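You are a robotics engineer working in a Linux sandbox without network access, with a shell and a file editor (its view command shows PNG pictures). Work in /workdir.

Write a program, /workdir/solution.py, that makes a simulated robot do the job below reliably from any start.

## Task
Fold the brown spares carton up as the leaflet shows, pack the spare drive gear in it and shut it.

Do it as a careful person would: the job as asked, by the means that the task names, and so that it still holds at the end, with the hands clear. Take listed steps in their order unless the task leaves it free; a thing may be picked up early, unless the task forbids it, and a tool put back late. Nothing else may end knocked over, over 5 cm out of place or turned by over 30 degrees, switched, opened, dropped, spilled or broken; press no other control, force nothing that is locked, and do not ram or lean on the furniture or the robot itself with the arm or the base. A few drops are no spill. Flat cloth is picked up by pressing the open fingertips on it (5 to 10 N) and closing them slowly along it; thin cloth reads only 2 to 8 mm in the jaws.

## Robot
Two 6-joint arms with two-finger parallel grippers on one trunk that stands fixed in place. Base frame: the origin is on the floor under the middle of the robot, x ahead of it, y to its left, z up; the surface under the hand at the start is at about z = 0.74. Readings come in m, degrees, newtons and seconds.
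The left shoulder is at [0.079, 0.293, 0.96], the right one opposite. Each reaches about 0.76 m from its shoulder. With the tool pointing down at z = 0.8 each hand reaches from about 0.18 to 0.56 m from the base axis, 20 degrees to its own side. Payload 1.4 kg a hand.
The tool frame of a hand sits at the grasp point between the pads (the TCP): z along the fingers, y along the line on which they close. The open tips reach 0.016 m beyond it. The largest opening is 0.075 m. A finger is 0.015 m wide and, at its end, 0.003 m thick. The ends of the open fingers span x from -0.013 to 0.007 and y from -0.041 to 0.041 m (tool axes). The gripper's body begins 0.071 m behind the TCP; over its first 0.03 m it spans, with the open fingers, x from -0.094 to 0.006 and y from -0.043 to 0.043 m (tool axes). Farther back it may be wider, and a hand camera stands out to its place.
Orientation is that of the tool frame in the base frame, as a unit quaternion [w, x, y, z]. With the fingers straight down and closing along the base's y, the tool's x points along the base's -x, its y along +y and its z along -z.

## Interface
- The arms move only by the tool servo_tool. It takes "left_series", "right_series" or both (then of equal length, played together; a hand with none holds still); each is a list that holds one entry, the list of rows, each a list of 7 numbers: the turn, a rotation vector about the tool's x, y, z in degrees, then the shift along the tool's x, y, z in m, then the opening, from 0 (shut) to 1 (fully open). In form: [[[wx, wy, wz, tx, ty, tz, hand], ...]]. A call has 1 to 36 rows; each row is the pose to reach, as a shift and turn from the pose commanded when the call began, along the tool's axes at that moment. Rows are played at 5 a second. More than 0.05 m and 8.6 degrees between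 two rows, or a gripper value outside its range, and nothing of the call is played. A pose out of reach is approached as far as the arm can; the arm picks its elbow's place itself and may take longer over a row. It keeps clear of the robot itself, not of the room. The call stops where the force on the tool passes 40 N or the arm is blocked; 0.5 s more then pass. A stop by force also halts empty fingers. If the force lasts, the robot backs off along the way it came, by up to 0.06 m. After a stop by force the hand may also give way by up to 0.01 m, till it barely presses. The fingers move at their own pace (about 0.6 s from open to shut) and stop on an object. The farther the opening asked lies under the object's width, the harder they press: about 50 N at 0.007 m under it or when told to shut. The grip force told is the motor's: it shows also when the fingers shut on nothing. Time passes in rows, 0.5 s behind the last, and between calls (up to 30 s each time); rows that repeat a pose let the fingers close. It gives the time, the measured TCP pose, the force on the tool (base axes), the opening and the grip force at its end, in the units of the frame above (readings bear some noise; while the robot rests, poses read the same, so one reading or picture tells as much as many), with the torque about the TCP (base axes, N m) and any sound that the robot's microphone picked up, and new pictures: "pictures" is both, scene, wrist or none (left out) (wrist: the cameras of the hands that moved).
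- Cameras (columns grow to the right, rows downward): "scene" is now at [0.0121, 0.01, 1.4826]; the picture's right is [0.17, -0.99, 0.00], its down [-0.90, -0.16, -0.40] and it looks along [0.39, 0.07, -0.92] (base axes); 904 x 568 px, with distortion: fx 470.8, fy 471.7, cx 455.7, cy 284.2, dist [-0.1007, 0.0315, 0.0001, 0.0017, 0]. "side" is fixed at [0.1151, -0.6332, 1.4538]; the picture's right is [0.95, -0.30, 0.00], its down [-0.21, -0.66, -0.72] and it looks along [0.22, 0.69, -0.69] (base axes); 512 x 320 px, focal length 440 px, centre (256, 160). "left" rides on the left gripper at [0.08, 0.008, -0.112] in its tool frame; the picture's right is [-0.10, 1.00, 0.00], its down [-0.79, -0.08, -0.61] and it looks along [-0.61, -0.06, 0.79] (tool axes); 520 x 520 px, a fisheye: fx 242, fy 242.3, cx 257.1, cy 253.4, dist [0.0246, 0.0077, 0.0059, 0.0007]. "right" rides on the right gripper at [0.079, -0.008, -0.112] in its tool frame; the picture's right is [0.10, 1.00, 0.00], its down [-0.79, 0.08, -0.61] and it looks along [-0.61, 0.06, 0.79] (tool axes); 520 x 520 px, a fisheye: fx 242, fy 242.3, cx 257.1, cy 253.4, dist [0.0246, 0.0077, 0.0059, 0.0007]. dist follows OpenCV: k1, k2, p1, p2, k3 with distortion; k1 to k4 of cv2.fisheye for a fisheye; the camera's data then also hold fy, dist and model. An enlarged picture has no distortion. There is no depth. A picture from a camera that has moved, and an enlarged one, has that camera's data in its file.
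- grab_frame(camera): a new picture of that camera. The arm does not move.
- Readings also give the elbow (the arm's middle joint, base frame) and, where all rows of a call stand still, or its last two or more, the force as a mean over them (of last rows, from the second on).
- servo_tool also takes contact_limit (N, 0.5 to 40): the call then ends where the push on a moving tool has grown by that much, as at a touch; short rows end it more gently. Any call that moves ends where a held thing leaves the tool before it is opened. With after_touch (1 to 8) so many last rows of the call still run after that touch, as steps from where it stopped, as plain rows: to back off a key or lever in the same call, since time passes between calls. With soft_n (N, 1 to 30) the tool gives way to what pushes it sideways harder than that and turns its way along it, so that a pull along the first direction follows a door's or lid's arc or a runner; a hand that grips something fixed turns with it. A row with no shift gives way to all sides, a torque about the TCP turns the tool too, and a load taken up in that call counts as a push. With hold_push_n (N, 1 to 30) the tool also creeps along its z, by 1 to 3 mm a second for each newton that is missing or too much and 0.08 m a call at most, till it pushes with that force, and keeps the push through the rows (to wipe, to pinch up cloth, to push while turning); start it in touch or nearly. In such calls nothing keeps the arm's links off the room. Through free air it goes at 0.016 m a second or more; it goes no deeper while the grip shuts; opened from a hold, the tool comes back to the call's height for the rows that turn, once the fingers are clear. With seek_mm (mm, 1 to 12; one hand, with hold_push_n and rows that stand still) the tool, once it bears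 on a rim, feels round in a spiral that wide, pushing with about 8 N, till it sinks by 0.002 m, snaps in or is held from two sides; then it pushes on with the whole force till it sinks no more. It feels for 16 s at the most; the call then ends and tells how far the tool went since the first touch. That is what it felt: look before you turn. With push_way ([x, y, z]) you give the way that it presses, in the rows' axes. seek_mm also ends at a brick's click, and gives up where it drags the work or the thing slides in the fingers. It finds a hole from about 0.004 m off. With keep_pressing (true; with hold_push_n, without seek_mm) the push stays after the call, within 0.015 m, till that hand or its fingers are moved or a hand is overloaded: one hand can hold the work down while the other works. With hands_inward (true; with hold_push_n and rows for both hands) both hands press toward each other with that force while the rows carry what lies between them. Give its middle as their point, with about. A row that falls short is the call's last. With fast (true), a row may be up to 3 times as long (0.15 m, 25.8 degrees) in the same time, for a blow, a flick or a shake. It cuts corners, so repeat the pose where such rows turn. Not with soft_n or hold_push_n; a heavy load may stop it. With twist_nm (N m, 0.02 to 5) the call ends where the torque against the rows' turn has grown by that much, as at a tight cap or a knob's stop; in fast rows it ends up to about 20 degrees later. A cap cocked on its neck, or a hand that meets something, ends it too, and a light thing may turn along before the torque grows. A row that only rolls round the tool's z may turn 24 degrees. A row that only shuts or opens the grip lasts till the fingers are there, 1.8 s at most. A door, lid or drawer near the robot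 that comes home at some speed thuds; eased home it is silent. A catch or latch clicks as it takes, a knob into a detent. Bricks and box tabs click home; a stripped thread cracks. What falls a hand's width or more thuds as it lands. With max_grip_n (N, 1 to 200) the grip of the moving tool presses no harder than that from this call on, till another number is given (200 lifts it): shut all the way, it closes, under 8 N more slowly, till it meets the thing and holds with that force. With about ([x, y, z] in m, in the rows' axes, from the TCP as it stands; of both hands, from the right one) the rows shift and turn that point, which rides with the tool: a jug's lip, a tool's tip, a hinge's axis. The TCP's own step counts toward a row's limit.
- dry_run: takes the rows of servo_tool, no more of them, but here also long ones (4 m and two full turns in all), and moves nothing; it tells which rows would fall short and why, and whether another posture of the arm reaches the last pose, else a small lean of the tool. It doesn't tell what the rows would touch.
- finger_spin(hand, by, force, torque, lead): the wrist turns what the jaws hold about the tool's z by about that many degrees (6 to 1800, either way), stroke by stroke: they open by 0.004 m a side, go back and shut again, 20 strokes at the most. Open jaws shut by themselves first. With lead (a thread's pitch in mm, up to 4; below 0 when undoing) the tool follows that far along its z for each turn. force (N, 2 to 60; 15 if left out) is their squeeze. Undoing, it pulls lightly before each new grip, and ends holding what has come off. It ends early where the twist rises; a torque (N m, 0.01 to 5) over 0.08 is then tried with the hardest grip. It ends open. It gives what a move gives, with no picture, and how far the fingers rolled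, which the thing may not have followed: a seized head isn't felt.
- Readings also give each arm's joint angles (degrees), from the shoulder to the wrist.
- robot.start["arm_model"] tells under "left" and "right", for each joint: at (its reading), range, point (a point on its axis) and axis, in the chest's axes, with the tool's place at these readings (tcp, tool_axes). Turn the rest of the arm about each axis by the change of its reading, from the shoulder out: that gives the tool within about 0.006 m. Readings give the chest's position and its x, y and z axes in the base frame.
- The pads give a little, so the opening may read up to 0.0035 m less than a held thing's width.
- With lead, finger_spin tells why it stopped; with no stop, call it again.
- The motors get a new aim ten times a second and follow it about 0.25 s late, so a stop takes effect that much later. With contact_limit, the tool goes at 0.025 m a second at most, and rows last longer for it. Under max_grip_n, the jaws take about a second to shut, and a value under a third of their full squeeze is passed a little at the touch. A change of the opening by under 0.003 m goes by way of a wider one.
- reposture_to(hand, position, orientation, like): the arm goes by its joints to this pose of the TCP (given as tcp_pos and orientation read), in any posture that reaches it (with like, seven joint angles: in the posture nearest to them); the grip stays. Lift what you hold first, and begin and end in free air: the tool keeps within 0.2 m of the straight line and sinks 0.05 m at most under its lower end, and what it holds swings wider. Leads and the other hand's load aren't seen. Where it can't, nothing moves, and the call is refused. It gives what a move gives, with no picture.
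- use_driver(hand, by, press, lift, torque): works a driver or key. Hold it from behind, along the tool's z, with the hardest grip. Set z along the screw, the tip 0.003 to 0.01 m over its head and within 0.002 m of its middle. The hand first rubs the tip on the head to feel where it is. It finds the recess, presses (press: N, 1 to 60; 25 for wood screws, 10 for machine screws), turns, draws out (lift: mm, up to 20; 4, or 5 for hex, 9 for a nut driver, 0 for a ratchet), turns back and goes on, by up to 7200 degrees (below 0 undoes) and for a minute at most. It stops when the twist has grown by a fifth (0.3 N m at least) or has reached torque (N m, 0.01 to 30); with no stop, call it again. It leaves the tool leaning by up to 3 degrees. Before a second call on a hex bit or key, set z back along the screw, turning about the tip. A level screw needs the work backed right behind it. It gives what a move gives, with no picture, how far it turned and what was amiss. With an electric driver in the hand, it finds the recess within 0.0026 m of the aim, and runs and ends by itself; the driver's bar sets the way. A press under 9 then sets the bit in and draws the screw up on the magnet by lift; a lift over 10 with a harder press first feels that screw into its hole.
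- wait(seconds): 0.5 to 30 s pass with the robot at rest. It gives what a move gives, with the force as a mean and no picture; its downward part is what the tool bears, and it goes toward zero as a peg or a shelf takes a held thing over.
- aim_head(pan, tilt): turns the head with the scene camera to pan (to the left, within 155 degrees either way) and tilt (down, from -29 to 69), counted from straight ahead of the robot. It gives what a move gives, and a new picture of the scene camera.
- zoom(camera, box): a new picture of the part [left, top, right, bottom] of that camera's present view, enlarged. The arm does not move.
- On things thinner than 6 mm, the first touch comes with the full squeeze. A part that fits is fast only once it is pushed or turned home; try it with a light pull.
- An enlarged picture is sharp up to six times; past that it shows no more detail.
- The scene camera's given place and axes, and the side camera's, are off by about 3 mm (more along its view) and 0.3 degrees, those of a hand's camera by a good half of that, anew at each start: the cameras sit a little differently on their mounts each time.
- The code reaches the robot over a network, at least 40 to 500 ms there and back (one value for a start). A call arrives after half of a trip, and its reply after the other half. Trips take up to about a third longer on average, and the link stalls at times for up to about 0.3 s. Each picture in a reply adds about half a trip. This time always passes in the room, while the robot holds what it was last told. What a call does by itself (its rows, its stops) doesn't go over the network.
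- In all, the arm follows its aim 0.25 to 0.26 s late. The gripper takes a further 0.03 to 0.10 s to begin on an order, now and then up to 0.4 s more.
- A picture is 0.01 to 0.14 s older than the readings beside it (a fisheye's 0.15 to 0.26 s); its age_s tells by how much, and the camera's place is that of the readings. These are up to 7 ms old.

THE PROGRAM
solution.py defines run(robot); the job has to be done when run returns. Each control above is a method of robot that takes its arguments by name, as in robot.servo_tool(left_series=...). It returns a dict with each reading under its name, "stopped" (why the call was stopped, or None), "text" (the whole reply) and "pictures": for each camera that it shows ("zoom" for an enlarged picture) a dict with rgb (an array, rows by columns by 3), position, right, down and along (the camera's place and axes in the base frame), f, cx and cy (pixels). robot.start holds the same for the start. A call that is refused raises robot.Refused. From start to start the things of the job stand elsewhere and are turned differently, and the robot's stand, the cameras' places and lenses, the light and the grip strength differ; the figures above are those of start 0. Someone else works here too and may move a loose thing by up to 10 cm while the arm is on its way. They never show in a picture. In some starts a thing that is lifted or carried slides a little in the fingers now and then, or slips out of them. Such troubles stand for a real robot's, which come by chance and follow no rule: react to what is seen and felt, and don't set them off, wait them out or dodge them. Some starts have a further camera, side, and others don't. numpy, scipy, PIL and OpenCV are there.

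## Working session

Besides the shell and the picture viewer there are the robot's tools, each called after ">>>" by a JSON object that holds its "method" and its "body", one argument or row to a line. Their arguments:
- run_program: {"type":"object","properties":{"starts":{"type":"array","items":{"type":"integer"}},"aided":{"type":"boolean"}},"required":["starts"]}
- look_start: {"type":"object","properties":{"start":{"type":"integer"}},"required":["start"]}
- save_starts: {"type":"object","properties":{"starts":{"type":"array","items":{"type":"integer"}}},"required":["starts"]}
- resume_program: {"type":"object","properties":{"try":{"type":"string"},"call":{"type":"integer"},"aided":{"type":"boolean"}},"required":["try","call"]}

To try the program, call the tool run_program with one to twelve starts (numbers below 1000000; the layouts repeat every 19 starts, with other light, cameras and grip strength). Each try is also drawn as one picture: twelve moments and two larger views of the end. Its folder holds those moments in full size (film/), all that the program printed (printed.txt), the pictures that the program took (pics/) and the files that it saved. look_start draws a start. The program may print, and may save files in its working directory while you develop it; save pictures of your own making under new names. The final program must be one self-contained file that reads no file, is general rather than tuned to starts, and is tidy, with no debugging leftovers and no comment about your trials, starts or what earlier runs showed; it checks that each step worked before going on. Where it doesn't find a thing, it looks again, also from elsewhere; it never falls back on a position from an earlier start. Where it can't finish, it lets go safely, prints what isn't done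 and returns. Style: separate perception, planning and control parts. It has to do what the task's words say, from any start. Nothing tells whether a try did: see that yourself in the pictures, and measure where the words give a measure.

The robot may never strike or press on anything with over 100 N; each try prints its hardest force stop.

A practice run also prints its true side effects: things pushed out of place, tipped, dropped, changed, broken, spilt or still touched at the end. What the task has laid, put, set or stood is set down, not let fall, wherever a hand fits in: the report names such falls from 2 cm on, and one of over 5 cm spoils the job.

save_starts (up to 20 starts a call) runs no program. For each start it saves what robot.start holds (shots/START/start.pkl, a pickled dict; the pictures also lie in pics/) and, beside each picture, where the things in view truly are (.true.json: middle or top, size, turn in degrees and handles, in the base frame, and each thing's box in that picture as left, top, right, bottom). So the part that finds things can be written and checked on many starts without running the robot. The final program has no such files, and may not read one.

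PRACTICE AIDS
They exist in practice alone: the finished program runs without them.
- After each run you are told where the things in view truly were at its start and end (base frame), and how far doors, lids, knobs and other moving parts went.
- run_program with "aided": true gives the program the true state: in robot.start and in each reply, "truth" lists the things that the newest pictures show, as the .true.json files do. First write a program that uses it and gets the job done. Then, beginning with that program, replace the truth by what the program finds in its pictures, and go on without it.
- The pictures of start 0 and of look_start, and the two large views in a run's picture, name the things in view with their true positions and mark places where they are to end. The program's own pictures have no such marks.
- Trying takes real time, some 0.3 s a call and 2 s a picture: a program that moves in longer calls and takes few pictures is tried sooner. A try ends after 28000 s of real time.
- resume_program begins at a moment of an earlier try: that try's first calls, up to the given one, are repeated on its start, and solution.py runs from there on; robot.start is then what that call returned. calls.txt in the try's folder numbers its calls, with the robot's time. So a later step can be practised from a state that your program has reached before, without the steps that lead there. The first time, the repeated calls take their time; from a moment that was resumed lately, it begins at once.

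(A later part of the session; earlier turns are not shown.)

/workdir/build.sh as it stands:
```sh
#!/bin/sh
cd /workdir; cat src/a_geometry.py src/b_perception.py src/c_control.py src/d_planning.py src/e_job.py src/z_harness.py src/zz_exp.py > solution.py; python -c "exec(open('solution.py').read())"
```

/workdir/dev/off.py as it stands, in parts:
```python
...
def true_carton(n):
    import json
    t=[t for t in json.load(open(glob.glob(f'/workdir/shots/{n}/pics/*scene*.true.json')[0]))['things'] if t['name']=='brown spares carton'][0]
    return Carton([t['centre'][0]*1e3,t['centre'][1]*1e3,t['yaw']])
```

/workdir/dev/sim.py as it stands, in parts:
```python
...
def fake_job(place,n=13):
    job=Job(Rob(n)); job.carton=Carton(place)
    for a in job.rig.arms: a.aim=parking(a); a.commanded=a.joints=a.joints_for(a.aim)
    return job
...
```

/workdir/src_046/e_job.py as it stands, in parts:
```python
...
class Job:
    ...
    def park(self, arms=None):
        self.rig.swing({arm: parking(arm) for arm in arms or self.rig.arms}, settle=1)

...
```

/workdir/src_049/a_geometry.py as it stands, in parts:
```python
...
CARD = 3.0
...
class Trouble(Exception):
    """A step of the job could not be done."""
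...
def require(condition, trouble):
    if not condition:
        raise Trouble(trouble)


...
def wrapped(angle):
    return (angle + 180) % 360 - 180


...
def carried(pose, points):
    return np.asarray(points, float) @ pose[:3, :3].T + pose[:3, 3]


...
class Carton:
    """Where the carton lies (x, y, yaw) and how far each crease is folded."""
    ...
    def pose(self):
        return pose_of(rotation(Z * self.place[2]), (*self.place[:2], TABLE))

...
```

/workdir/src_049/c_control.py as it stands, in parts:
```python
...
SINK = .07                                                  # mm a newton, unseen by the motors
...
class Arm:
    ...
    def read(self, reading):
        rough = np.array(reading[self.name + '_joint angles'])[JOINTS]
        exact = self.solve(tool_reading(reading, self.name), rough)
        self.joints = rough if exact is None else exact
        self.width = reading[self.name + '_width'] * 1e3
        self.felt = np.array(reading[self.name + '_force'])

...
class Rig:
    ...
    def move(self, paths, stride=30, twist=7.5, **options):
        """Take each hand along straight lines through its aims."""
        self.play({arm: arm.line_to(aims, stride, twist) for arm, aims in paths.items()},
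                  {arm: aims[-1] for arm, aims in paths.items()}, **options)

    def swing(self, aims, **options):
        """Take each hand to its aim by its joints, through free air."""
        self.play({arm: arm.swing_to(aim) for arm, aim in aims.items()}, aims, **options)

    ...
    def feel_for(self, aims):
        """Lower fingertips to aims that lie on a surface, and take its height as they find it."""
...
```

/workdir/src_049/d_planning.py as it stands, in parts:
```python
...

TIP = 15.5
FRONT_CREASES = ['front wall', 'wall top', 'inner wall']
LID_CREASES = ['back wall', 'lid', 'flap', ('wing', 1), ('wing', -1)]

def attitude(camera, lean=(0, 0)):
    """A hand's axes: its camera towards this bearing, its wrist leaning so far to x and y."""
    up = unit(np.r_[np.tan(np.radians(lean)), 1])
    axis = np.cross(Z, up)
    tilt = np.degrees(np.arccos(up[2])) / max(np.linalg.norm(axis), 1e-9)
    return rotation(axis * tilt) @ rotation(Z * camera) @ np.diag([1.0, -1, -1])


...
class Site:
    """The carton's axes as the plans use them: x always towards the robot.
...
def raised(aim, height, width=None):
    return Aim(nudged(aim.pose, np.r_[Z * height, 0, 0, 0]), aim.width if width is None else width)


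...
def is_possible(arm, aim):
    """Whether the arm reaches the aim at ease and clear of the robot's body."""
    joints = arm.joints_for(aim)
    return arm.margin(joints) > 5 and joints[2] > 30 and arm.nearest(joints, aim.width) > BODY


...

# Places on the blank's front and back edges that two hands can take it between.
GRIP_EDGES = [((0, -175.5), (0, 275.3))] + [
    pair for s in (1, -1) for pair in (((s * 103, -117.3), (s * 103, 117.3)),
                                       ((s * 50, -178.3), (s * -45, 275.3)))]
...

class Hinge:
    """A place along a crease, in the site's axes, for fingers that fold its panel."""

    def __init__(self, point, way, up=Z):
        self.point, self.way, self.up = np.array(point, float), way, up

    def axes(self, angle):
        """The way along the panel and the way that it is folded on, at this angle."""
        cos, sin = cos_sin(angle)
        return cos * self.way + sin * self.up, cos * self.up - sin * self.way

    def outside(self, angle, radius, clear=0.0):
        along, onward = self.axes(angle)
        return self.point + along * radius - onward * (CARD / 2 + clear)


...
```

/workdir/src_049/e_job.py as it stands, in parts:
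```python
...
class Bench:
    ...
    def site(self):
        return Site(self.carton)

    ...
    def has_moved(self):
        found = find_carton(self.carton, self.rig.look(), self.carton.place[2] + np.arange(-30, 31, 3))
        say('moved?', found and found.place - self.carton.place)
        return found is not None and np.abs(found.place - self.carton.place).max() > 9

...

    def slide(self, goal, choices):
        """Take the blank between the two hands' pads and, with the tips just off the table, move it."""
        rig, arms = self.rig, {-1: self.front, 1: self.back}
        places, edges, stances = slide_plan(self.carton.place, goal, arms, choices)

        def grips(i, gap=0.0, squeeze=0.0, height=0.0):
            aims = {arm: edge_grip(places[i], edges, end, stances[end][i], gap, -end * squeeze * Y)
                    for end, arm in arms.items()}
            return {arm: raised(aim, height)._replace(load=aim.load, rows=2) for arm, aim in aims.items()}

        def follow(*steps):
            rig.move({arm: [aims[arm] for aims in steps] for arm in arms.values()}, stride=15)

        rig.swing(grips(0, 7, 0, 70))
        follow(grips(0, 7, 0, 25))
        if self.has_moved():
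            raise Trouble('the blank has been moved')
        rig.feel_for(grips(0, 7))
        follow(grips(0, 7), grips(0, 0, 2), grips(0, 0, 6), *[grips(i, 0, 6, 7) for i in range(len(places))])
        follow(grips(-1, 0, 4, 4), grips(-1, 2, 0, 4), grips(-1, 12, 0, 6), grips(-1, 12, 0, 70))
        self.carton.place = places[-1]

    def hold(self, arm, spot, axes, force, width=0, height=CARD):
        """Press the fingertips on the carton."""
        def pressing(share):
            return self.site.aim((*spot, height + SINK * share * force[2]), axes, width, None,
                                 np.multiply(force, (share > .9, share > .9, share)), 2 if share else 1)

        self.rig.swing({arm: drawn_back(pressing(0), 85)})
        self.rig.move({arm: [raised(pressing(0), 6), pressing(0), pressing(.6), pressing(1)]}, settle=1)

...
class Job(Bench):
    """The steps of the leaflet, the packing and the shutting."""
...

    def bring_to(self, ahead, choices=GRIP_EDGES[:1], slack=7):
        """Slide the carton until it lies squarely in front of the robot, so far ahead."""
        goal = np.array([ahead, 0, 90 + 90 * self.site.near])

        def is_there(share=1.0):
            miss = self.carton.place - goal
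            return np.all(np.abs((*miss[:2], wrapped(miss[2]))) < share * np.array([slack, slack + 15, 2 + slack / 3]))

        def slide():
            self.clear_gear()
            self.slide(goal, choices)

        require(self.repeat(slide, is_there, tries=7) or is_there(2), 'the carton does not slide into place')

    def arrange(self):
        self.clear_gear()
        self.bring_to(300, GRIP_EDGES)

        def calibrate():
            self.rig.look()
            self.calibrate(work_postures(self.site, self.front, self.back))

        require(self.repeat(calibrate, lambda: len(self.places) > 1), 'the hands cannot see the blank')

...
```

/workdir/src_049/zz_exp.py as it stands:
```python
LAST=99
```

View /workdir/runs/049_start15/film.png

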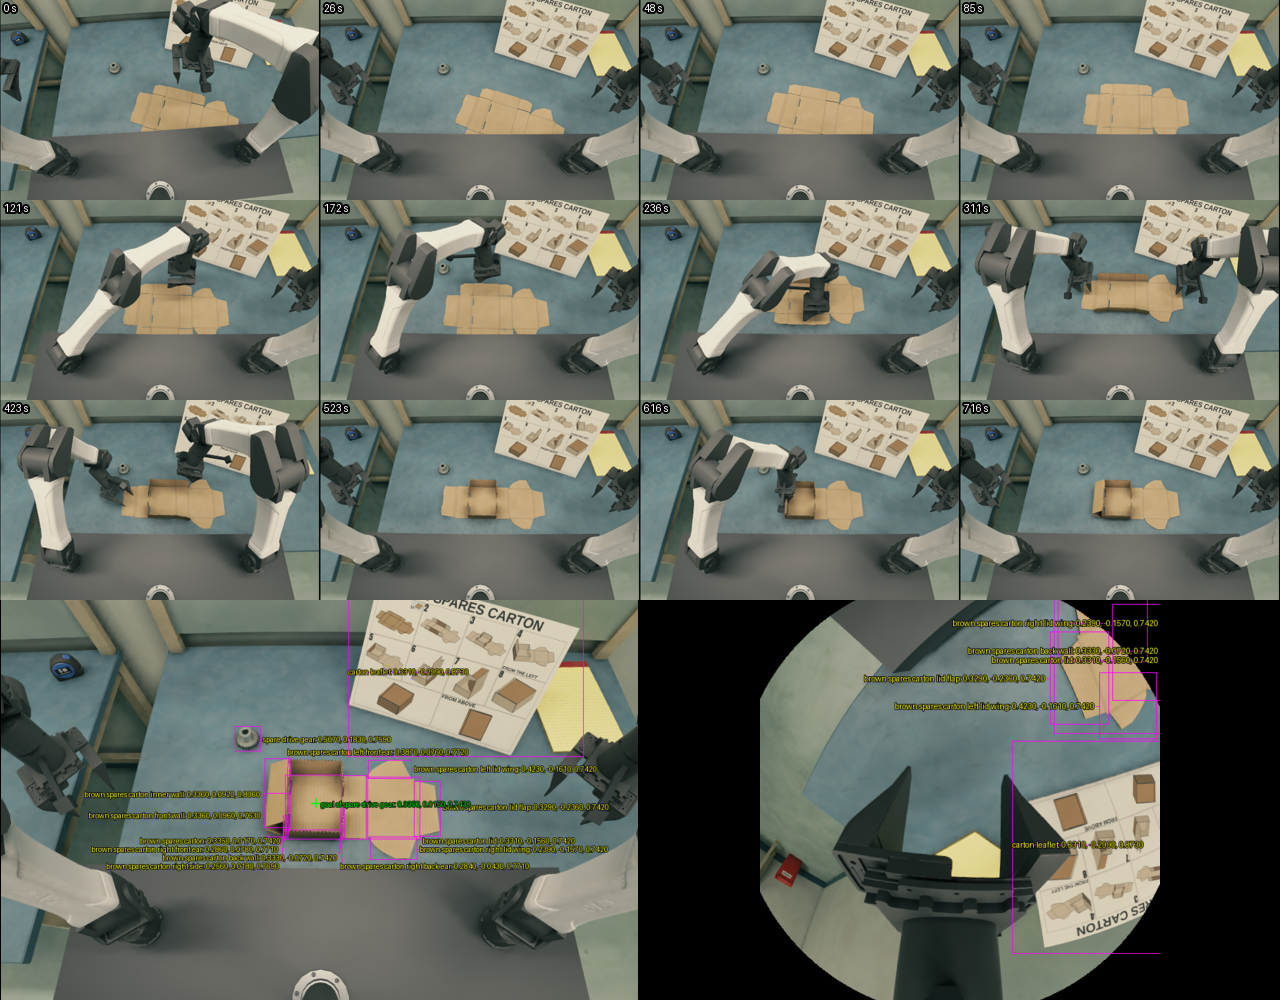

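```bash
cd /workdir; awk '/def shut/{f=1} f{print}' src_046/*.py | head -70; grep -n "shut\|clos" src_046/zz_exp.py | head; cut -c1-260 runs/046_start8/printed.txt | tail -22; for s in 0 3 11; do echo == $s; awk '/folding the flap in/{f=1} f{print}' runs/049_start$s/trace.txt | cut -c1-230 | head -16; done
```

```text
    def shut(self, gap, tilts):
        return [self.at(tilt, gap, self.PRESS)._replace(width=gap - 9) for tilt in tilts]

    def release(self, tilt, gap):
        return [self.at(tilt, gap + 3, 6, 2), raised(self.at(tilt, gap + self.CLEAR), 3),
                raised(self.at(tilt / 2, OPEN), 14), raised(self.touching(), 85, OPEN)]


class Scoop:
    """The stroke with which one pad takes a half-raised panel by its edge and bends it over."""

    def __init__(self, site, hinge, length, moment, axes, width=40):
        self.site, self.hinge, self.length, self.moment = site, hinge, length, moment
        self.axes, self.width = axes, width

    def at(self, angle, overlap, share=1.0, clear=0.0):
        """The pad reaches so far past the panel's edge; once the panel is upright, its tip bears on it."""
        along, onward = self.hinge.axes(angle)
        if angle < 90:
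            tip = self.hinge.outside(angle, self.length) - Z * overlap + self.hinge.way * (clear - overlap / 20)
            force = self.moment / self.length * onward - np.interp(angle, (30, 70), (4, 0)) * along
        else:
            tip = self.hinge.outside(angle, self.length - overlap, clear)
            force = self.moment / (self.length - overlap) * onward
        return self.site.aim(tip, self.axes, self.width, self.hinge.way, share * force)

    def overlap(self, rest):
        return min(18, self.length * cos_sin(rest)[1] - 3)

    def ready(self, rest):
        return self.at(rest, self.overlap(rest), 0, 10)

    def bend(self, rest, top):
        first = self.overlap(rest)
        angles = np.linspace(rest, top, round((top - rest) / 11))
        return ([self.at(rest, first, .3), self.at(rest, first)]
                + [self.at(angle, np.interp(angle, (55, 85), (first, 18))) for angle in angles])

    def release(self, top):
        path = [self.at(angle, 18, 0) for angle in np.linspace(top - 10, 55, 6)]
        return path + [raised(path[-1], 70)]


class Clamp:
    """A panel's edge between the pads; the hand turns with it and steadies the panel that it hangs on.

    On the flat blank the fingertips are at tip, the wrist lies towards back and the camera towards camera.
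    """

    def __init__(self, site, name, folds, tip, back, camera):
        self.site, self.name, self.folds = site, name, folds
        self.back = np.r_[back, 0]
        across = np.cross(Z, self.back)
        across *= np.sign(across[:2] @ camera)
        self.pose = pose_of(np.c_[across, np.cross(across, self.back), -self.back],
                            np.r_[tip, CARD / 2] + self.back * TIP)

    def at(self, angle, width, out=0.0):
        local = nudged(self.pose, np.r_[self.back * out, 0, 0, 0])
        return Aim(self.site.hand(panel_pose(self.name, {**self.folds, self.name: angle}) @ local), width)

    def turn(self, start, stop):
        return [self.at(angle, 0) for angle in np.linspace(start, stop, 2 + int(abs(stop - start) / 7.4))[1:]]


def ear_clamp(site, s, end, outward):
    """The grip on an ear's top edge, the hand's camera looking out along the ear or back along it."""
    cos, sin = cos_sin(15 if outward else 0)
    return Clamp(site, ('front ear' if end < 0 else 'back ear', s), {('side', s): 88},
                 (s * 109, end * (106 if outward else 101)), (s * cos, end * sin), (0, end if outward else -end))
1:STAGES=['survey','arrange','far_side','near_side','front_ears','back_ears','crease_front','front_wall','crease_flap','back_wall','wings','flap','pack','shut']
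[293] seen [340.9  19.4 180. ] {'back wall': 32, 'lid': 6, 'flap': 66, ('wing', 1): 89, ('wing', -1): 88} |
  cpu 0.5
[294] CHECKPOINT after pack call 294 | LFE=90 RFE=90 LBE=86 RBE=86 LS=89 RS=89 FW=90 WT=75 IW=104 BW=33 LID=4 FL=65 LW=88 RW=89 @=(346, 27, 741, 181, 0)
[298] wall up B tip [ 14.5  48.2 151.6] off [-0.4 -1.4  2.7] F [ 2.1  1.6 -0.9] w 0.0 F tip [  7.2 -59.6  54.1] off [ 2.1 -0.1 -1.5] F [ 2.1 -0.9 12.4] w 0.0 | RBE=90 WT=76 BW=89 LID=10
[300] slid B tip [  5.4  37.6 105.5] off [ 0.4 -4.9  7.2] F [-0.1  1.8  4.5] w 0.0 F tip [  7.1 -59.6  54.1] off [ 2.  -0.1 -1.5] F [ 1.6 -0.5 12.2] w 0.0 | LBE=90 BW=90 LID=26 FL=64
[302] wings in B tip [15.6 22.7 87.7] off [ 0.5 -2.8  3.5] F [0.8 0.9 4.7] w 0.0 F tip [  7.1 -59.6  54.1] off [ 2.  -0.1 -1.5] F [ 1.5 -0.9 12.3] w 0.0 | LID=50
[305] at flap B tip [14.6 25.1 85.3] off [-0.4 -0.6  1.3] F [0.7 0.6 2.8] w 0.0 F tip [ 14.1 -63.9 107.4] off [-0.9  0.4  0.3] F [-1.  -0.4  2.2] w 0.0 | WT=75 LID=51
[307] flap B tip [14.2 25.7 82.6] off [-0.8  0.9  0.1] F [3.3 1.  1.6] w 0.0 F tip [ 14.5 -62.2  95.1] off [-0.5  0.  -1.3] F [-0.5 -1.1  2.2] w 0.0 | LID=53 FL=76
[309] flap B tip [14.9 22.8 84.9] off [-0.1 -1.7  2.2] F [2.5 1.3 0.5] w 0.0 F tip [  4.3 -56.8  89.9] off [-0.7  0.9 -1.6] F [ 3.3 -1.3  1.9] w 0.0 | LID=54 FL=86
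[311] flap B tip [14.8 22.7 85. ] off [-0.2 -1.8  2.3] F [1.7 2.1 1.4] w 0.0 F tip [ 14.7 -50.4  87.5] off [-0.2  1.1  0.3] F [-1.3 -2.9  0.8] w 0.0 | LID=53 FL=97
[313] flap B tip [14.9 22.7 85.2] off [-0.1 -1.9  2.5] F [1.3 2.9 2.1] w 0.0 F tip [  4.8 -42.9  86. ] off [-0.2  2.2  1.4] F [-0.3 -2.2  0.9] w 0.0 | FL=109
[315] down B tip [ 5.5 19.2 80.5] off [ 0.4 -2.1  3. ] F [1.3 5.2 4.9] w 0.0 F tip [ 14.8 -45.3  76.8] off [-0.2  3.5  1.8] F [ 0.3 -1.7  0.8] w 0.0 | LID=58 FL=110
[317] down B tip [ 5.7 17.2 76.7] off [ 0.7 -1.8  3.9] F [-0.1  4.   6.4] w 0.0 F tip [ 15.5 -47.1  70.7] off [0.5 3.1 2. ] F [-0.2 -2.1  0.3] w 0.0 | LID=64 FL=109
[319] down B tip [ 5.9 15.1 72.9] off [ 0.8 -2.   4.9] F [-0.5  5.5  6.4] w 0.0 F tip [  5.2 -48.6  67.8] off [0.1 3.1 2.6] F [ 0.9 -2.8 -0.4] w 0.0 | LID=69 FL=108
[321] flap free B tip [15.  17.1 65.3] off [ 0.1  0.  -0.7] F [-1.1  0.2  2.7] w 0.0 F tip [ 16.8 -72.4 115.4] off [ 1.8  0.2 -1.8] F [-0.5  0.2 -3.6] w 0.0 | LBE=89 RBE=89 BW=87 LID=83 FL=94
[323] shut B tip [14.6 15.7 54.1] off [-0.3  0.3 -0.7] F [0.5 1.1 5.4] w 0.0 F tip [ 16.6 -72.5 115.4] off [ 1.6  0.1 -1.8] F [-0.5  0.2 -2. ] w 0.0 | LBE=90 RBE=90 LS=90 RS=90 BW=88 LID=94 FL=86
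[326] pressed B tip [14.7 16.  53.3] off [-0.2  0.5 -1.5] F [ 1.1 -0.   5.7] w 0.0 F tip [ 15.  -47.   48.1] off [ 0.1 -4.9 -7.4] F [ 0.4 -1.8  8.8] w 0.0 | LID=96 FL=84
[329] back off B tip [  5.1  33.5 105.7] off [ 0.1 -0.  -1.1] F [ 1.2 -1.3 -2.4] w 0.0 F tip [ 15.  -47.1  48.2] off [ 0.1 -5.  -7.2] F [-0.8 -0.9  8.3] w 0.0 |
[331] front off B tip [  5.2  33.5 105.8] off [ 0.2 -0.  -1. ] F [-1.8 -1.3 -1. ] w 0.0 F tip [ 15.  -59.4 106.3] off [ 0.   0.4 -1.5] F [-0.6 -0.4 -2.7] w 0.0 |
[334] end B tip [ 48.4 418.6 155. ] off [1.4 0.8 0.5] F [-1.5  0.9 -0.9] w 74.9 F tip [  93.7 -439.9  154.7] off [-1.8  1.7  0.2] F [ 1.3  0.9 -0.3] w 74.9 |
  cpu 1.8
[336] CHECKPOINT after shut call 336 | LFE=90 RFE=90 LBE=90 RBE=90 LS=90 RS=90 FW=90 WT=75 IW=104 BW=88 LID=96 FL=84 LW=88 RW=89 @=(346, 27, 741, 181, 0)
== 0
[327] CHECKPOINT after folding the flap in call 327 t 822.3 | LFE=90 RFE=90 LBE=85 RBE=86 LS=89 RS=89 FW=90 WT=87 IW=93 BW=33 LID=4 FL=65 LW=89 RW=90 @=(340, 26, 741, 182, 0)
[330] gear near [472.5 232.5] [472.5 232.5] 171 0 gear [468. 241. 759.] t0 |
[332] gripped 29.4 [ 1.2 -0.2  1.9] gear [468. 241. 759.] t0 |
[333] carried 29.4 [-0.9  1.2  4.7] gear [342.  22. 762.] t0 |
[334] set gear [342.  22. 762.] t0 |
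[336] seen [341.1  20.2 180.5] 0.82 BW~33 LID~4 FL~65 RW~90 LW~88 |
[339] CHECKPOINT after packing the gear call 339 t 843.7 | LFE=90 RFE=90 LBE=85 RBE=86 LS=89 RS=89 FW=90 WT=87 IW=93 BW=33 LID=4 FL=65 LW=89 RW=90 @=(340, 26, 741, 182, 0)
  NOTE 344 stopped in row 23 (right hand): the force on the tool passed its limit at 43 N (the readings are from after the stop); the commanded pose is now the measured one ['stopped in row 23 (right hand): the force on the tool p
[344] TROUBLE a move was cut short ['close_lid:1861', 'move:806', 'play:1954', 'play:790', 'cut_short:802'] | RBE=89 WT=86 BW=62 LID=59 FL=66 LW=88 RW=89 @=(334, 38, 741, 179, 0)
[348] seen [335.5  31.9 177.2] 0.83 BW~21 LID~31 | LBE=86 RBE=86 BW=22 LID=29 FL=65
[353] wings in tip [10.9 35.2 71.2] off [ -3.7   8.7 -12.2] F [2.  0.3 1.9] w 0.0 | LBE=85 BW=17 LID=43 FL=122 @=(332, 40, 741, 176, 0)
[355] tucked tip [10.1 20.8 59.3] off [-4.5  2.9 -8. ] F [ 0.1  0.4 -0.1] w 0.0 tip [ 13.7 -45.7  69.2] off [-1.3  5.8  3.8] F [-0.   0.6  1.4] w 0.0 | LID=27
[356] home tip [10.4 23.5 45.1] off [ -4.2   7.4 -10.9] F [-1.   0.1  0.8] w 0.0 |
[358] back off |
[361] seating tip [  0.2 -51.   53.5] off [ 2.1 -1.2 -3.3] F [ 2.2  2.4 27. ] w 0.0 | WT=90 IW=90 BW=8 LID=20
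[362] seating tip [  1.1 -51.5  51.2] off [ 3.  -1.7 -5.6] F [-0.6  3.1 28.9] w 0.0 | WT=92 IW=89
== 3
[334] CHECKPOINT after folding the flap in call 334 t 827.2 | LFE=90 RFE=90 LBE=85 RBE=86 LS=90 RS=90 FW=90 WT=91 IW=88 BW=30 LID=7 FL=65 LW=88 RW=90 @=(339, 22, 741, 181, 0)
[337] gear near [478.5 307.5] [486.5 309.5] 181 0 gear [480. 311. 759.] t0 |
[339] gripped 29.6 [-0.4 -0.5  1.9] gear [480. 311. 759.] t0 |
[340] carried 29.6 [ 1.2 -1.2  8.9] gear [341.  18. 762.] t0 |
[341] set gear [341.  18. 762.] t0 |
[343] seen [339.7  18.7 180.7] 0.8 BW~31 LID~7 FL~65 RW~90 LW~87 |
[346] CHECKPOINT after packing the gear call 346 t 848.4 | LFE=90 RFE=90 LBE=85 RBE=86 LS=90 RS=90 FW=90 WT=91 IW=88 BW=30 LID=7 FL=65 LW=88 RW=90 @=(339, 22, 741, 181, 0)
  NOTE 351 stopped in row 22 (right hand): the force on the tool passed its limit at 43 N (the readings are from after the stop); the commanded pose is now the measured one ['stopped in row 22 (right hand): the force on the tool p
[351] TROUBLE a move was cut short ['close_lid:1861', 'move:806', 'play:1954', 'play:790', 'cut_short:802'] | LBE=87 RBE=87 LS=89 RS=89 WT=90 IW=89 LID=62 FL=67 RW=89 @=(335, 37, 741, 182, 0)
[355] seen [335.5  34.2 181.7] 0.84 BW~18 LID~33 | LBE=85 RBE=86 BW=18 LID=31 FL=65 @=(335, 38, 741, 182, 0)
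[360] wings in tip [13.4 37.1 68.8] off [ -1.3  10.4 -14.6] F [-3.9 -1.5 -1.2] w 0.0 | BW=17 LID=25 FL=127 @=(335, 39, 741, 181, 0)
[362] tucked tip [13.  21.9 56.3] off [ -1.7   4.  -11.1] F [3.2 2.3 1.8] w 0.0 tip [ 13.9 -45.6  69.9] off [-1.1  6.   4.4] F [0.4 0.2 1.2] w 0.0 |
[363] home tip [13.1 24.5 44.4] off [ -1.7   8.4 -11.7] F [0.4 0.4 0.6] w 0.0 |
[365] back off |
[368] seating tip [  3.6 -51.7  53.8] off [ 1.7 -1.9 -2.9] F [ 0.1  2.2 26.6] w 0.0 | WT=92 IW=88 BW=7 LID=17
[369] seating tip [  0.5 -52.   52.1] off [ 2.4 -2.2 -4.6] F [-0.9  2.9 29.3] w 0.0 | LS=90 RS=90 WT=93 IW=87
== 11
[314] CHECKPOINT after folding the flap in call 314 t 783.8 | LFE=90 RFE=90 LBE=85 RBE=86 LS=89 RS=89 FW=90 WT=86 IW=93 BW=32 LID=4 FL=65 LW=89 RW=89 @=(336, 23, 741, 181, 0)
[317] gear near [495.  313.5] [493.  317.5] 182 0 gear [490. 317. 759.] t0 |
[319] gripped 29.8 [ 1.5 -0.3  2. ] gear [490. 318. 759.] t0 |
[320] carried 29.7 [ 0.1 -0.4  7.3] gear [339.  18. 762.] t0 |
[321] set gear [339.  18. 762.] t0 |
[323] seen [339.9  20.  180.5] 0.82 BW~33 LID~4 FL~65 RW~88 LW~89 |
[326] CHECKPOINT after packing the gear call 326 t 805.4 | LFE=90 RFE=90 LBE=85 RBE=86 LS=89 RS=89 FW=90 WT=86 IW=93 BW=32 LID=4 FL=65 LW=89 RW=89 @=(336, 23, 741, 181, 0)
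[331] wings in tip [13.7 28.6 79.3] off [-1.2  2.6 -4.5] F [-0.7 -0.8  0.3] w 0.0 | BW=34 FL=121
[333] tucked tip [14.4 14.6 67.8] off [-0.6 -2.7 -0. ] F [0.8 0.9 1.8] w 0.0 tip [  5.7 -45.1  72.2] off [0.6 6.3 6.7] F [0.5 0.2 1.4] w 0.0 |
[334] home tip [15.  16.3 54.3] off [-0.   0.8 -2.3] F [1.4 0.1 2.7] w 0.0 |
[336] back off |
[339] seating tip [  1.6 -60.7  55.3] off [ 3.4 -1.2 -1.5] F [ 0.6  1.9 24.4] w 0.0 | WT=88 IW=92 BW=24 LID=1 FL=54 @=(338, 16, 741, 180, 0)
[340] seating tip [  3.5 -51.1  52.3] off [ 5.2 -1.6 -4.5] F [-0.9  0.4 28.5] w 0.0 |
[341] seating tip [  3.5 -51.1  52.5] off [ 5.1 -1.5 -4.2] F [ 0.7 -0.8 28. ] w 0.0 |
[342] seated | WT=87
[344] seen [340.9  13.4 179.4] 0.73 BW~24 LID~2 |
```

```bash
cd /workdir; awk '/class Job/{j=1} j&&/def shut/{f=1} f{print}' src_046/*.py | head -50; grep -n "def shut" src_046/*.py; sed -n '/^class Push/,/^def /p' src_046/d_planning.py | head -70
```

```text
    def shut(self):
        rig, front, back, folds = self.rig, self.front, self.back, self.carton.folds
        behind, before = Push(self.site, 1), Push(self.site, -1)

        def lid(wall, angle, radius, lean, push, extra=(0, 0), clear=0.0):
            return behind.on_face('lid', {'back wall': wall, 'lid': angle}, radius, lean, push, extra, clear)

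        def flap(lid_angle, angle, radius, push, clear=0.0):
            return before.on_face('flap', {'back wall': 90, 'lid': lid_angle, 'flap': angle}, radius, 45, push, (0, 0), clear)

        def tell(text):
            say(text, 'B', tipinfo(self.site, back), 'F', tipinfo(self.site, front))
            rig.look_closely(carried(self.carton.pose, Z * 50), 300)

        wall, slack = folds['back wall'], folds['lid']
        first = lid(wall, slack, 97, 55, 0, clear=16)
        rig.swing({back: raised(first, 80)})
        self.hold(front, (10, -58), attitude(0, (0, -45)), (0, 1, -14), height=58.1)
        rig.move({back: [first, lid(wall, slack, 97, 55, 1.5)]
                  + [lid(*step, 1.8) for step in np.linspace((wall, slack + 5, 97, 55), (90, 10, 97, 45), 6)[1:]]})
        tell('wall up')
        rig.move({back: [lid(90, 20, 92, 45, 3), lid(90, 24, 70, 45, 3), lid(90, 28, 50, 45, 4, (1, 0))]})
        tell('slid')
        rig.move({back: [lid(90, angle, 50, 40, 3.6, (1, -1)) for angle in (35, 42, 48, 54)]})
        tell('wings in')
        rest = folds['flap']
        rig.move({back: [lid(90, 54, 50, 40, 0, (1.2, -4))]})
        off = drawn_back(raised(front.aim, 3), 40)
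        rig.move({front: [raised(front.aim, 3)._replace(rows=2), off, flap(54, rest, 33, 0, 22), flap(54, rest, 33, 0, 3)]})
        tell('at flap')
        for angle, share in ((rest + 8, .6), (85, 1), (98, 1), (110, 1)):
            rig.move({front: [flap(56, angle, 33, 5.2 * share)],
                      back: [lid(90, 56, 50, 40, 0, (1.2 + 4.3 * share * (angle > 80), -3))]})
            tell('flap')
        for angle, radius in ((63, 30), (69, 25), (75, 17)):
            rig.move({front: [flap(angle, 108, radius, 5.2)], back: [lid(90, angle, 50, 40, 0, (5.5, -4))]})
            tell('down')
        rig.move({front: [drawn_back(raised(front.aim, 2), 50)], back: [lid(90, 77, 50, 40, 0, (2.5, -6))]})
        tell('flap free')
        rig.move({back: [lid(90, angle, 50, 40, 0, (2.5, -8)) for angle in (83, 90)]})
        tell('shut')
        self.hold(front, (10, -40), attitude(0, (0, -40)), (0, 2, -14), height=58.1)
        tell('pressed')
        rig.robot.wait(seconds=10)
        self.withdraw(back, 50)
        tell('back off')
        self.withdraw(front, 50)
        tell('front off')
        self.park()
        rig.robot.wait(seconds=10)
src_046/d_planning.py:180:    def shut(self, gap, tilts):
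src_046/e_job.py:386:    def shut(self):
class Push:
    """Shut fingers push on the outside of the panels at the front (end -1) or at the back (end 1).

    The hand leans outward, so that the back of its upper finger is a ramp for a panel's edge.
    """

    TAPER = 10.5

    def __init__(self, site, end):
        self.site, self.end = site, end

    def at(self, corner, lean, force=(0, 0), width=0, rows=2):
        """The aim that has the outer corner of the upper fingertip there."""
        cos, sin = cos_sin(lean)
        return self.site.aim(corner - 3 * np.array([0, -self.end * cos, sin]), attitude(0, (0, self.end * lean)),
                             width, -self.end * Y, (0, -self.end * force[0], force[1]), rows)

    def under(self, name, folds, length, overlap, lean, push, clear=0.0):
        """The fingers reach so far past the free edge of a panel."""
        hinge, angle = hinge_of(name, folds), folds[name]
        along, onward = hinge.axes(angle)
        ramp = np.array([0, self.end * cos_sin(lean - self.TAPER)[1], cos_sin(lean - self.TAPER)[0]])
        if ramp @ onward > 0:
            corner = hinge.outside(angle, length) - overlap * ramp
            onward = unit(np.array([0, -self.end * ramp[2], abs(ramp[1])]) + onward / 2)
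        else:
            corner = hinge.outside(angle, length - overlap)
        return self.at(corner + self.end * Y * clear, lean, (-self.end * push * onward[1], push * onward[2]))

    def lift(self, wall, name, length, rest, push, flex):
        """Get under the raised last panel and carry it up until the wall stands."""
        first = np.clip((length * cos_sin(rest)[1] - 7.5) / cos_sin(50 - self.TAPER)[0], 5, 14)
        flat = {name: rest}
        path = [self.under(name, flat, length, first, 50, 0, 16), self.under(name, flat, length, first, 50, push)]
        for angle in np.linspace(8, 90, 11):
            folds = {other: flat.get(other, 0) + turn * min(1, angle / 16) for other, turn in flex.items()}
            path.append(self.under(name, {**folds, wall: angle}, length, np.interp(angle, (8, 40), (first, 14)),
                                   np.interp(angle, (45, 90), (50, 38)), push))
        return path

    def tip_over(self):
        """With the front wall standing, turn the inner wall in and reach one finger back over the wall."""
        path = [self.under('inner wall', {'front wall': 90, 'inner wall': angle}, 52, 14, lean, 4)
                for angle, lean in ((45, 30), (58, 20), (70, 10), (82, 0))]
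        return path + [self.at(np.array([10, -21, 70]), 0, (1.5, -4), width) for width in (12, 24, 36, 48, 60, 64)]

    def roll_down(self):
        """The inner finger takes the inner wall down while the outer one keeps the front wall upright."""
        return [self.at(np.array([10, y + 3, z]), 0, force, width) for y, z, width, force in (
            (-23, 58, 60, (1.5, -4)), (-25, 46, 48, (0, -4)), (-30, 36, 36, (0, -4)), (-36, 28, 28, (0, -6)),
            (-43, 22, 20, (0, -4)), (-49, 19, 13, (0, 0)), (-53.2, 18, 8, (0, 0)))]


    def on_face(self, name, folds, radius, lean, push, extra=(0, 0), clear=0.0):
        """The upper fingertip bears on a panel so far from its crease, with an extra force inward and up."""
        hinge = hinge_of(name, folds)
        force = push * hinge.axes(folds[name])[1]
        return self.at(hinge.outside(folds[name], radius, clear), lean,
                       np.add((-self.end * force[1], force[2]), extra))


def gear_aim(spot, height, bearing, lean, width):
```

View /workdir/runs/046_start8/film.png

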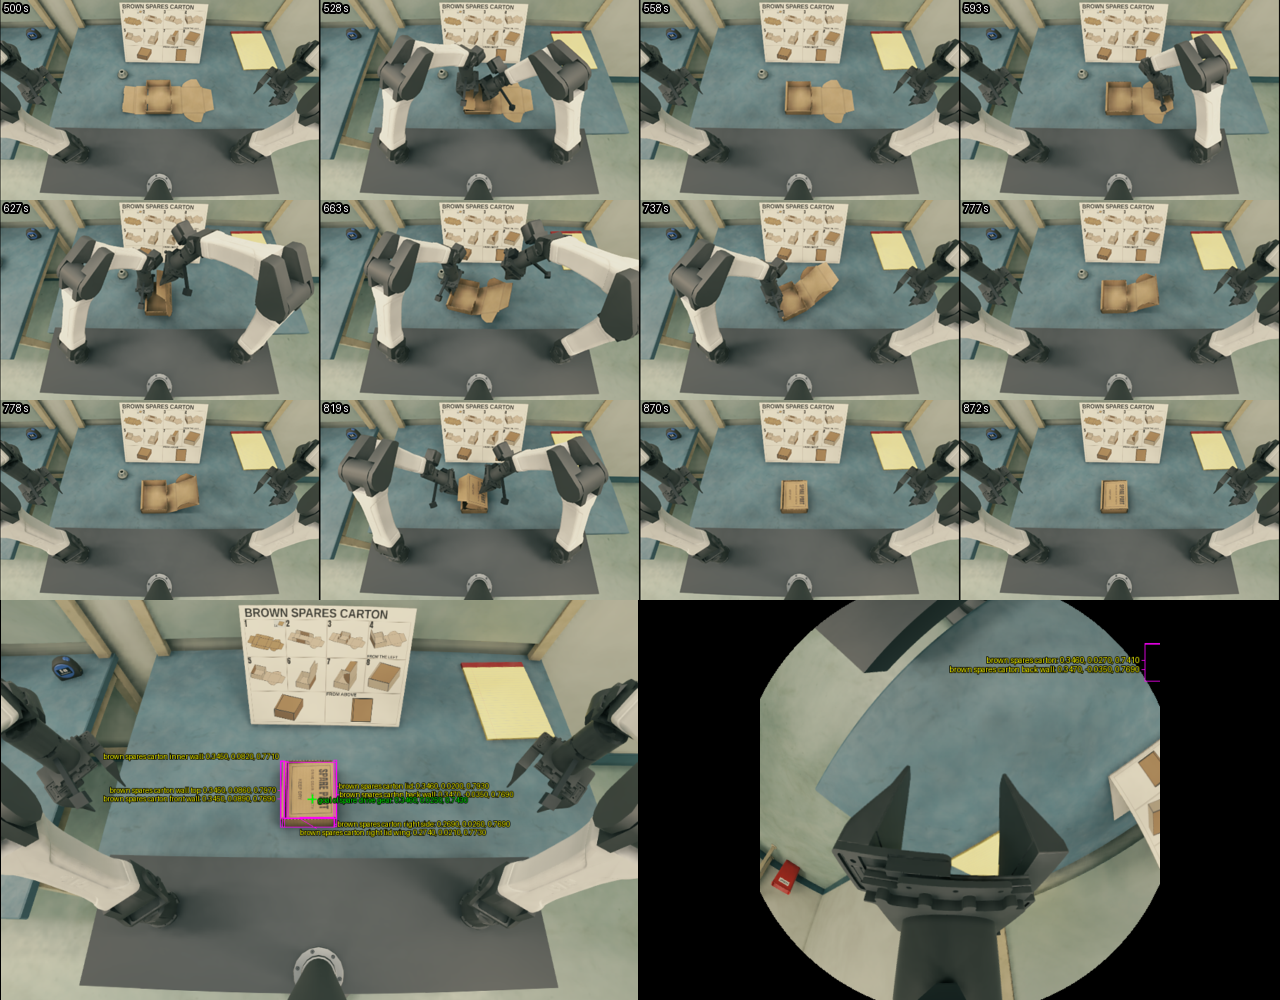

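```bash
cd /workdir; python - <<'EOF'
import re
p='src/d_planning.py'; s=open(p).read()
a=s.index("# Places on the blank's front and back edges"); b=s.index("class Hinge:")
s=s[:a]+'''# Places on the blank's flat middle, at the front and at the back, where two hands can drag it.
DRAG_SPOTS = [((x, front), (-x, back)) for front, back in ((-125, 165), (-60, 165), (-125, 100), (-5, 215))
              for x in (0, 35, -35)]


def drag_aim(place, spot, stance, press=0.0, way=(0, 0)):
    """The aim that presses shut fingertips on the blank and pulls it this way against its friction."""
    site, (camera, *lean) = Site(Carton(place)), stance
    force = press * np.r_[FRICTION * site.pose[:2, :2].T @ way, -1]
    return site.aim((*spot, CARD - SINK * press), attitude(camera, lean), 0, None, force, 2)


def drag_plan(place, goal, arms):
    """How the front and the back arm drag the blank towards the goal: its places, the spots, the stances."""
    step = np.r_[goal[:2] - place[:2], wrapped(goal[2] - place[2])]
    travel = np.linalg.norm(step[:2]) + 3 * abs(step[2])
    leans = ((0, 0), (-12, 0), (10, 5), (-22, 0), (20, 10), (30, 20))

    def stances(arm, spot, places):
        for camera in (0, 180):
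            options = [(camera, x, y * np.sign(spot[1])) for x, y in leans]
            ends = [next((stance for stance in options if is_possible(arm, drag_aim(at, spot, stance))), None)
                    for at in (places[0], places[-1])]
            if all(ends):
                return np.linspace(*ends, len(places))
        return None

    for length in min(1.1 * travel + 3, 220) * np.array([1, .6, .3]):
        places = np.linspace(place, place + step * length / travel, 2 + int(length / 50))
        for spots in DRAG_SPOTS:
            chosen = [stances(arm, spot, places) for arm, spot in zip(arms, spots)]
            if all(stance is not None for stance in chosen):
                return places, dict(zip(arms, zip(spots, chosen)))
    raise Trouble('the blank lies where the hands cannot take it')


'''+s[b:]
s=s.replace("TIP = 15.5\n","TIP = 15.5\nFRICTION = .45\n")
open(p,'w').write(s)
p='src/e_job.py'; s=open(p).read()
a=s.index("    def slide(self, goal, choices):"); b=s.index("    def hold(self")
s=s[:a]+'''    def slide(self, goal):
        """Press the fingertips of both hands lightly on the blank and drag it."""
        rig = self.rig
        places, plan = drag_plan(self.carton.place, goal, (self.front, self.back))

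        def touches(i, press=0.0, height=0.0, pull=False):
            aims = {}
            for arm, (spot, stances) in plan.items():
                way = np.subtract(*(carried(Site(Carton(places[j])).pose, (*spot, 0)) for j in (-1, 0)))[:2]
                aim = drag_aim(places[i], spot, stances[i], press, pull * way / max(np.linalg.norm(way), 8))
                aims[arm] = raised(aim, height) if height else aim
            return aims

        def follow(*steps):
            rig.move({arm: [aims[arm] for aims in steps] for arm in plan}, stride=14)

        rig.swing(touches(0, 0, 85))
        follow(touches(0, 0, 25))
        require(not self.has_moved(), 'the blank has been moved')
        rig.feel_for(touches(0))
        follow(touches(0, 6), *[touches(i, 6, 0, True) for i in range(len(places))], touches(-1, 5))
        follow(touches(-1), touches(-1, 0, 30), touches(-1, 0, 85))
        self.carton.place += .88 * (places[-1] - places[0])

'''+s[b:]
s=s.replace("def bring_to(self, ahead, choices=GRIP_EDGES[:1], slack=7):","def bring_to(self, ahead, slack=7):").replace("self.slide(goal, choices)","self.slide(goal)").replace("self.bring_to(300, GRIP_EDGES)","self.bring_to(300)")
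open(p,'w').write(s)
EOF
echo "LAST=99" > src/zz_exp.py; ./build.sh
cat > dev/t29.py <<'EOF'
exec(open('/workdir/dev/sim.py').read())
Job.has_moved=lambda s:False
VERB=False
rng=np.random.default_rng(1)
for n in range(19):
  for k in range(3):
    c=true_carton(n); place=c.place+(0 if k==0 else np.r_[rng.uniform(-60,70),rng.uniform(-80,80),rng.uniform(-15,15)])
    job=fake_job(place,n); goal=np.array([300,0,90+90*job.site.near]); o=[]
    try:
      for t in range(7):
        m=job.carton.place-goal
        if np.all(np.abs((*m[:2],wrapped(m[2])))<(7,22,4.3)): break
        pl,plan=drag_plan(job.carton.place,goal,(job.front,job.back))
        o.append([(s,tuple(int(v) for v in st[0])) for s,st in plan.values()]); job.slide(goal); job.rig.park()
    except Trouble as e: o.append(e)
    print(n,place,len(o),o[0] if o else '',[x for x in o if isinstance(x,Exception)])
EOF
python dev/t29.py
```

```text
Traceback (most recent call last):
  File "/workdir/dev/t29.py", line 14, in <module>
    o.append([(s,tuple(int(v) for v in st[0])) for s,st in plan.values()]); job.slide(goal); job.rig.park()
                                                                                             ~~~~~~~~~~~~^^
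  File "<string>", line 827, in park
  File "<string>", line 811, in swing
  File "<string>", line 13, in fplay
IndexError: list index out of range
```

```bash
cd /workdir; sed -i 's/job.slide(goal); job.rig.park()/job.slide(goal); (lambda:job.rig.park())()/' dev/t29.py; time python dev/t29.py
```

```text
0 [ 260.   -2. -152.] 1 [((-35, -125), (0, -22, 0)), ((35, 165), (0, 0, 0))] []
0 [ 266.5   70.1 -162.7] 1 [((0, -125), (0, -22, 0)), ((0, 165), (0, 0, 0))] []
0 [ 323.3  -32.1 -154.3] 1 [((0, -125), (0, 0, 0)), ((0, 165), (0, 0, 0))] []
1 [ 362. -127.  160.] 1 [((0, -125), (0, 0, 0)), ((0, 165), (0, 0, 0))] []
1 [ 409.6 -141.5  161.5] 2 [((0, -125), (0, 10, -5)), ((0, 165), (0, 0, 0))] []
1 [305.6 -86.4 161.1] 1 [((0, -125), (0, 0, 0)), ((0, 165), (0, -12, 0))] []
2 [ 419. -180.  171.] 2 [((0, -125), (0, 10, -5)), ((0, 165), (0, 0, 0))] []
2 [ 401.9 -133.9  165.1] 2 [((0, -125), (0, 0, 0)), ((0, 165), (0, 0, 0))] [Trouble('the left hand cannot reach where it is needed')]
2 [ 418.  -238.6  168.1] 2 [((0, -125), (0, 20, -10)), ((0, 165), (0, 0, 0))] []
3 [ 375. -249.  142.] 2 [((0, -125), (0, 30, -20)), ((0, 165), (0, 0, 0))] []
3 [ 341.4 -287.   149.5] 2 [((0, -125), (0, 30, -20)), ((0, 165), (0, 0, 0))] []
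3 [ 351.5 -251.4  156.4] 2 [((0, -125), (0, 20, -10)), ((0, 165), (0, 0, 0))] []
4 [289. -92. 165.] 1 [((0, -125), (0, 0, 0)), ((0, 165), (0, -12, 0))] []
4 [354.  -56.  166.2] 1 [((0, -125), (0, 0, 0)), ((0, 165), (0, 0, 0))] []
4 [ 265.  -146.3  179.1] 1 [((0, -125), (0, 0, 0)), ((0, 165), (0, -12, 0))] []
5 [ 300. -204. -176.] 1 [((0, -125), (0, 0, 0)), ((0, 165), (0, 0, 0))] []
!! slide:1458 rows 18 gap 163(5, 7) body 189 far 479 margin 6 l3
5 [ 307.1 -265.5 -172.3] 2 [((0, -125), (0, 0, 0)), ((0, 165), (0, 0, 0))] []
5 [ 341.  -185.9 -163.5] 2 [((0, -125), (0, 0, 0)), ((0, 165), (0, 0, 0))] []
6 [ 318. -170. -164.] 1 [((0, -125), (0, 0, 0)), ((0, 165), (0, 0, 0))] []
6 [ 263.1 -165.4 -165.2] 1 [((0, -125), (0, -22, 0)), ((0, 165), (0, 0, 0))] []
6 [ 266.1 -147.4 -153.4] 2 [((-35, -125), (0, -12, 0)), ((35, 165), (0, 0, 0))] []
7 [ 403. -136. -160.] 2 [((0, -125), (0, 0, 0)), ((0, 165), (0, 0, 0))] []
7 [ 420.1 -174.4 -149.8] 2 [((0, -125), (0, 0, 0)), ((0, 165), (0, 0, 0))] []
7 [ 409.2 -134.3 -152.4] 2 [((0, -125), (0, 0, 0)), ((0, 165), (0, 0, 0))] []
8 [ 360.   -5. -156.] 1 [((0, -125), (0, 0, 0)), ((0, 165), (0, 0, 0))] []
!! slide:1458 rows 10 gap 160(5, 5) body 165 far 459 margin 28 r4
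!! follow:1456 rows 5 gap 160(5, 5) body 165 far 466 margin 30 r4
!! _ff:56 rows 2 gap 160(5, 5) body 165 far 473 margin 39 l3
!! follow:1456 rows 18 gap 127(5, 5) body 165 far 474 margin 39 l3
8 [ 319.2   46.1 -150.5] 1 [((0, -125), (0, 0, 0)), ((0, 165), (0, 0, 0))] []
8 [ 402.3  -54.3 -146.9] 2 [((0, -125), (0, 0, 0)), ((0, 165), (0, 0, 0))] []
9 [ 338.  -97. -171.] 1 [((0, -125), (0, 0, 0)), ((0, 165), (0, 0, 0))] []
9 [ 302.9 -164.  -160.3] 1 [((0, -125), (0, -12, 0)), ((0, 165), (0, 0, 0))] []
9 [ 390.   -36.8 -171.8] 1 [((0, -125), (0, 0, 0)), ((0, 165), (0, 0, 0))] []
10 [ 405. -114. -167.] 1 [((0, -125), (0, 0, 0)), ((0, 165), (0, 0, 0))] []
10 [ 380.6 -192.9 -162.6] 2 [((0, -125), (0, 0, 0)), ((0, 165), (0, 0, 0))] []
10 [ 438.6  -60.3 -173.5] 1 [((0, -125), (0, 0, 0)), ((0, 165), (0, 0, 0))] []
11 [ 333. -169. -174.] 1 [((0, -125), (0, 0, 0)), ((0, 165), (0, 0, 0))] []
11 [ 301.  -146.7 -164.8] 1 [((0, -125), (0, 0, 0)), ((0, 165), (0, 0, 0))] []
11 [ 398.3 -224.9 -174.5] 2 [((0, -125), (0, 10, -5)), ((0, 165), (0, 0, 0))] []
12 [431. -55. 166.] 1 [((0, -125), (0, 0, 0)), ((0, 165), (0, 0, 0))] []
12 [487.3 -67.4 168.7] 2 [((0, -125), (0, 10, -5)), ((0, 165), (0, 0, 0))] []
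12 [374.2 -27.2 178.6] 1 [((0, -125), (0, 0, 0)), ((0, 165), (0, 0, 0))] []
13 [ 319.  -48. -177.] 1 [((0, -125), (0, 0, 0)), ((0, 165), (0, 0, 0))] []
13 [ 366.5   13.7 -172.2] 1 [((0, -125), (0, 0, 0)), ((0, 165), (0, 0, 0))] []
13 [ 290.9   -5.  -185.6] 1 [((0, -125), (0, 0, 0)), ((0, 165), (0, 0, 0))] []
14 [ 383.  -90. -141.] 2 [((0, -125), (0, 0, 0)), ((0, 165), (0, 0, 0))] []
14 [ 431.1 -160.  -131.2] 2 [((0, -125), (0, 0, 0)), ((0, 165), (0, 0, 0))] [Trouble('the right hand cannot reach where it is needed')]
14 [ 344.4 -110.  -146.5] 1 [((0, -125), (0, 0, 0)), ((0, 165), (0, 0, 0))] []
15 [251. -80. 161.] 1 [((35, -125), (0, -12, 0)), ((-35, 165), (0, -22, 0))] []
15 [ 280.9 -131.4  157.9] 1 [((0, -125), (0, 0, 0)), ((0, 165), (0, -22, 0))] []
15 [ 191.8 -118.   158.6] 1 the blank lies where the hands cannot take it [Trouble('the blank lies where the hands cannot take it')]
16 [ 395. -248.   28.] 2 [((0, -125), (0, 0, 0)), ((0, 165), (0, 0, 0))] []
16 [ 348.8 -226.7   24.4] 2 [((0, -125), (0, 0, 0)), ((0, 165), (0, 0, 0))] []
16 [ 429.3 -223.4   25.9] 2 [((0, -125), (0, 0, 0)), ((0, 165), (0, 0, 0))] []
17 [ 334. -105. -175.] 1 [((0, -125), (0, 0, 0)), ((0, 165), (0, 0, 0))] []
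17 [ 386.8  -83.9 -165.7] 1 [((0, -125), (0, 0, 0)), ((0, 165), (0, 0, 0))] []
17 [ 318.4  -98.  -184.1] 1 [((0, -125), (0, 0, 0)), ((0, 165), (0, 0, 0))] []
18 [304. -43. 147.] 1 [((0, -125), (0, 0, 0)), ((0, 165), (0, -22, 0))] []
18 [373.5 -84.1 139.7] 2 [((0, -125), (0, 10, -5)), ((0, 165), (0, 0, 0))] []
18 [253.5 -81.8 154.9] 1 [((35, -125), (0, 0, 0)), ((-35, 165), (0, -22, 0))] []
real	0m16.970s
user	0m16.918s
sys	0m0.134s
```

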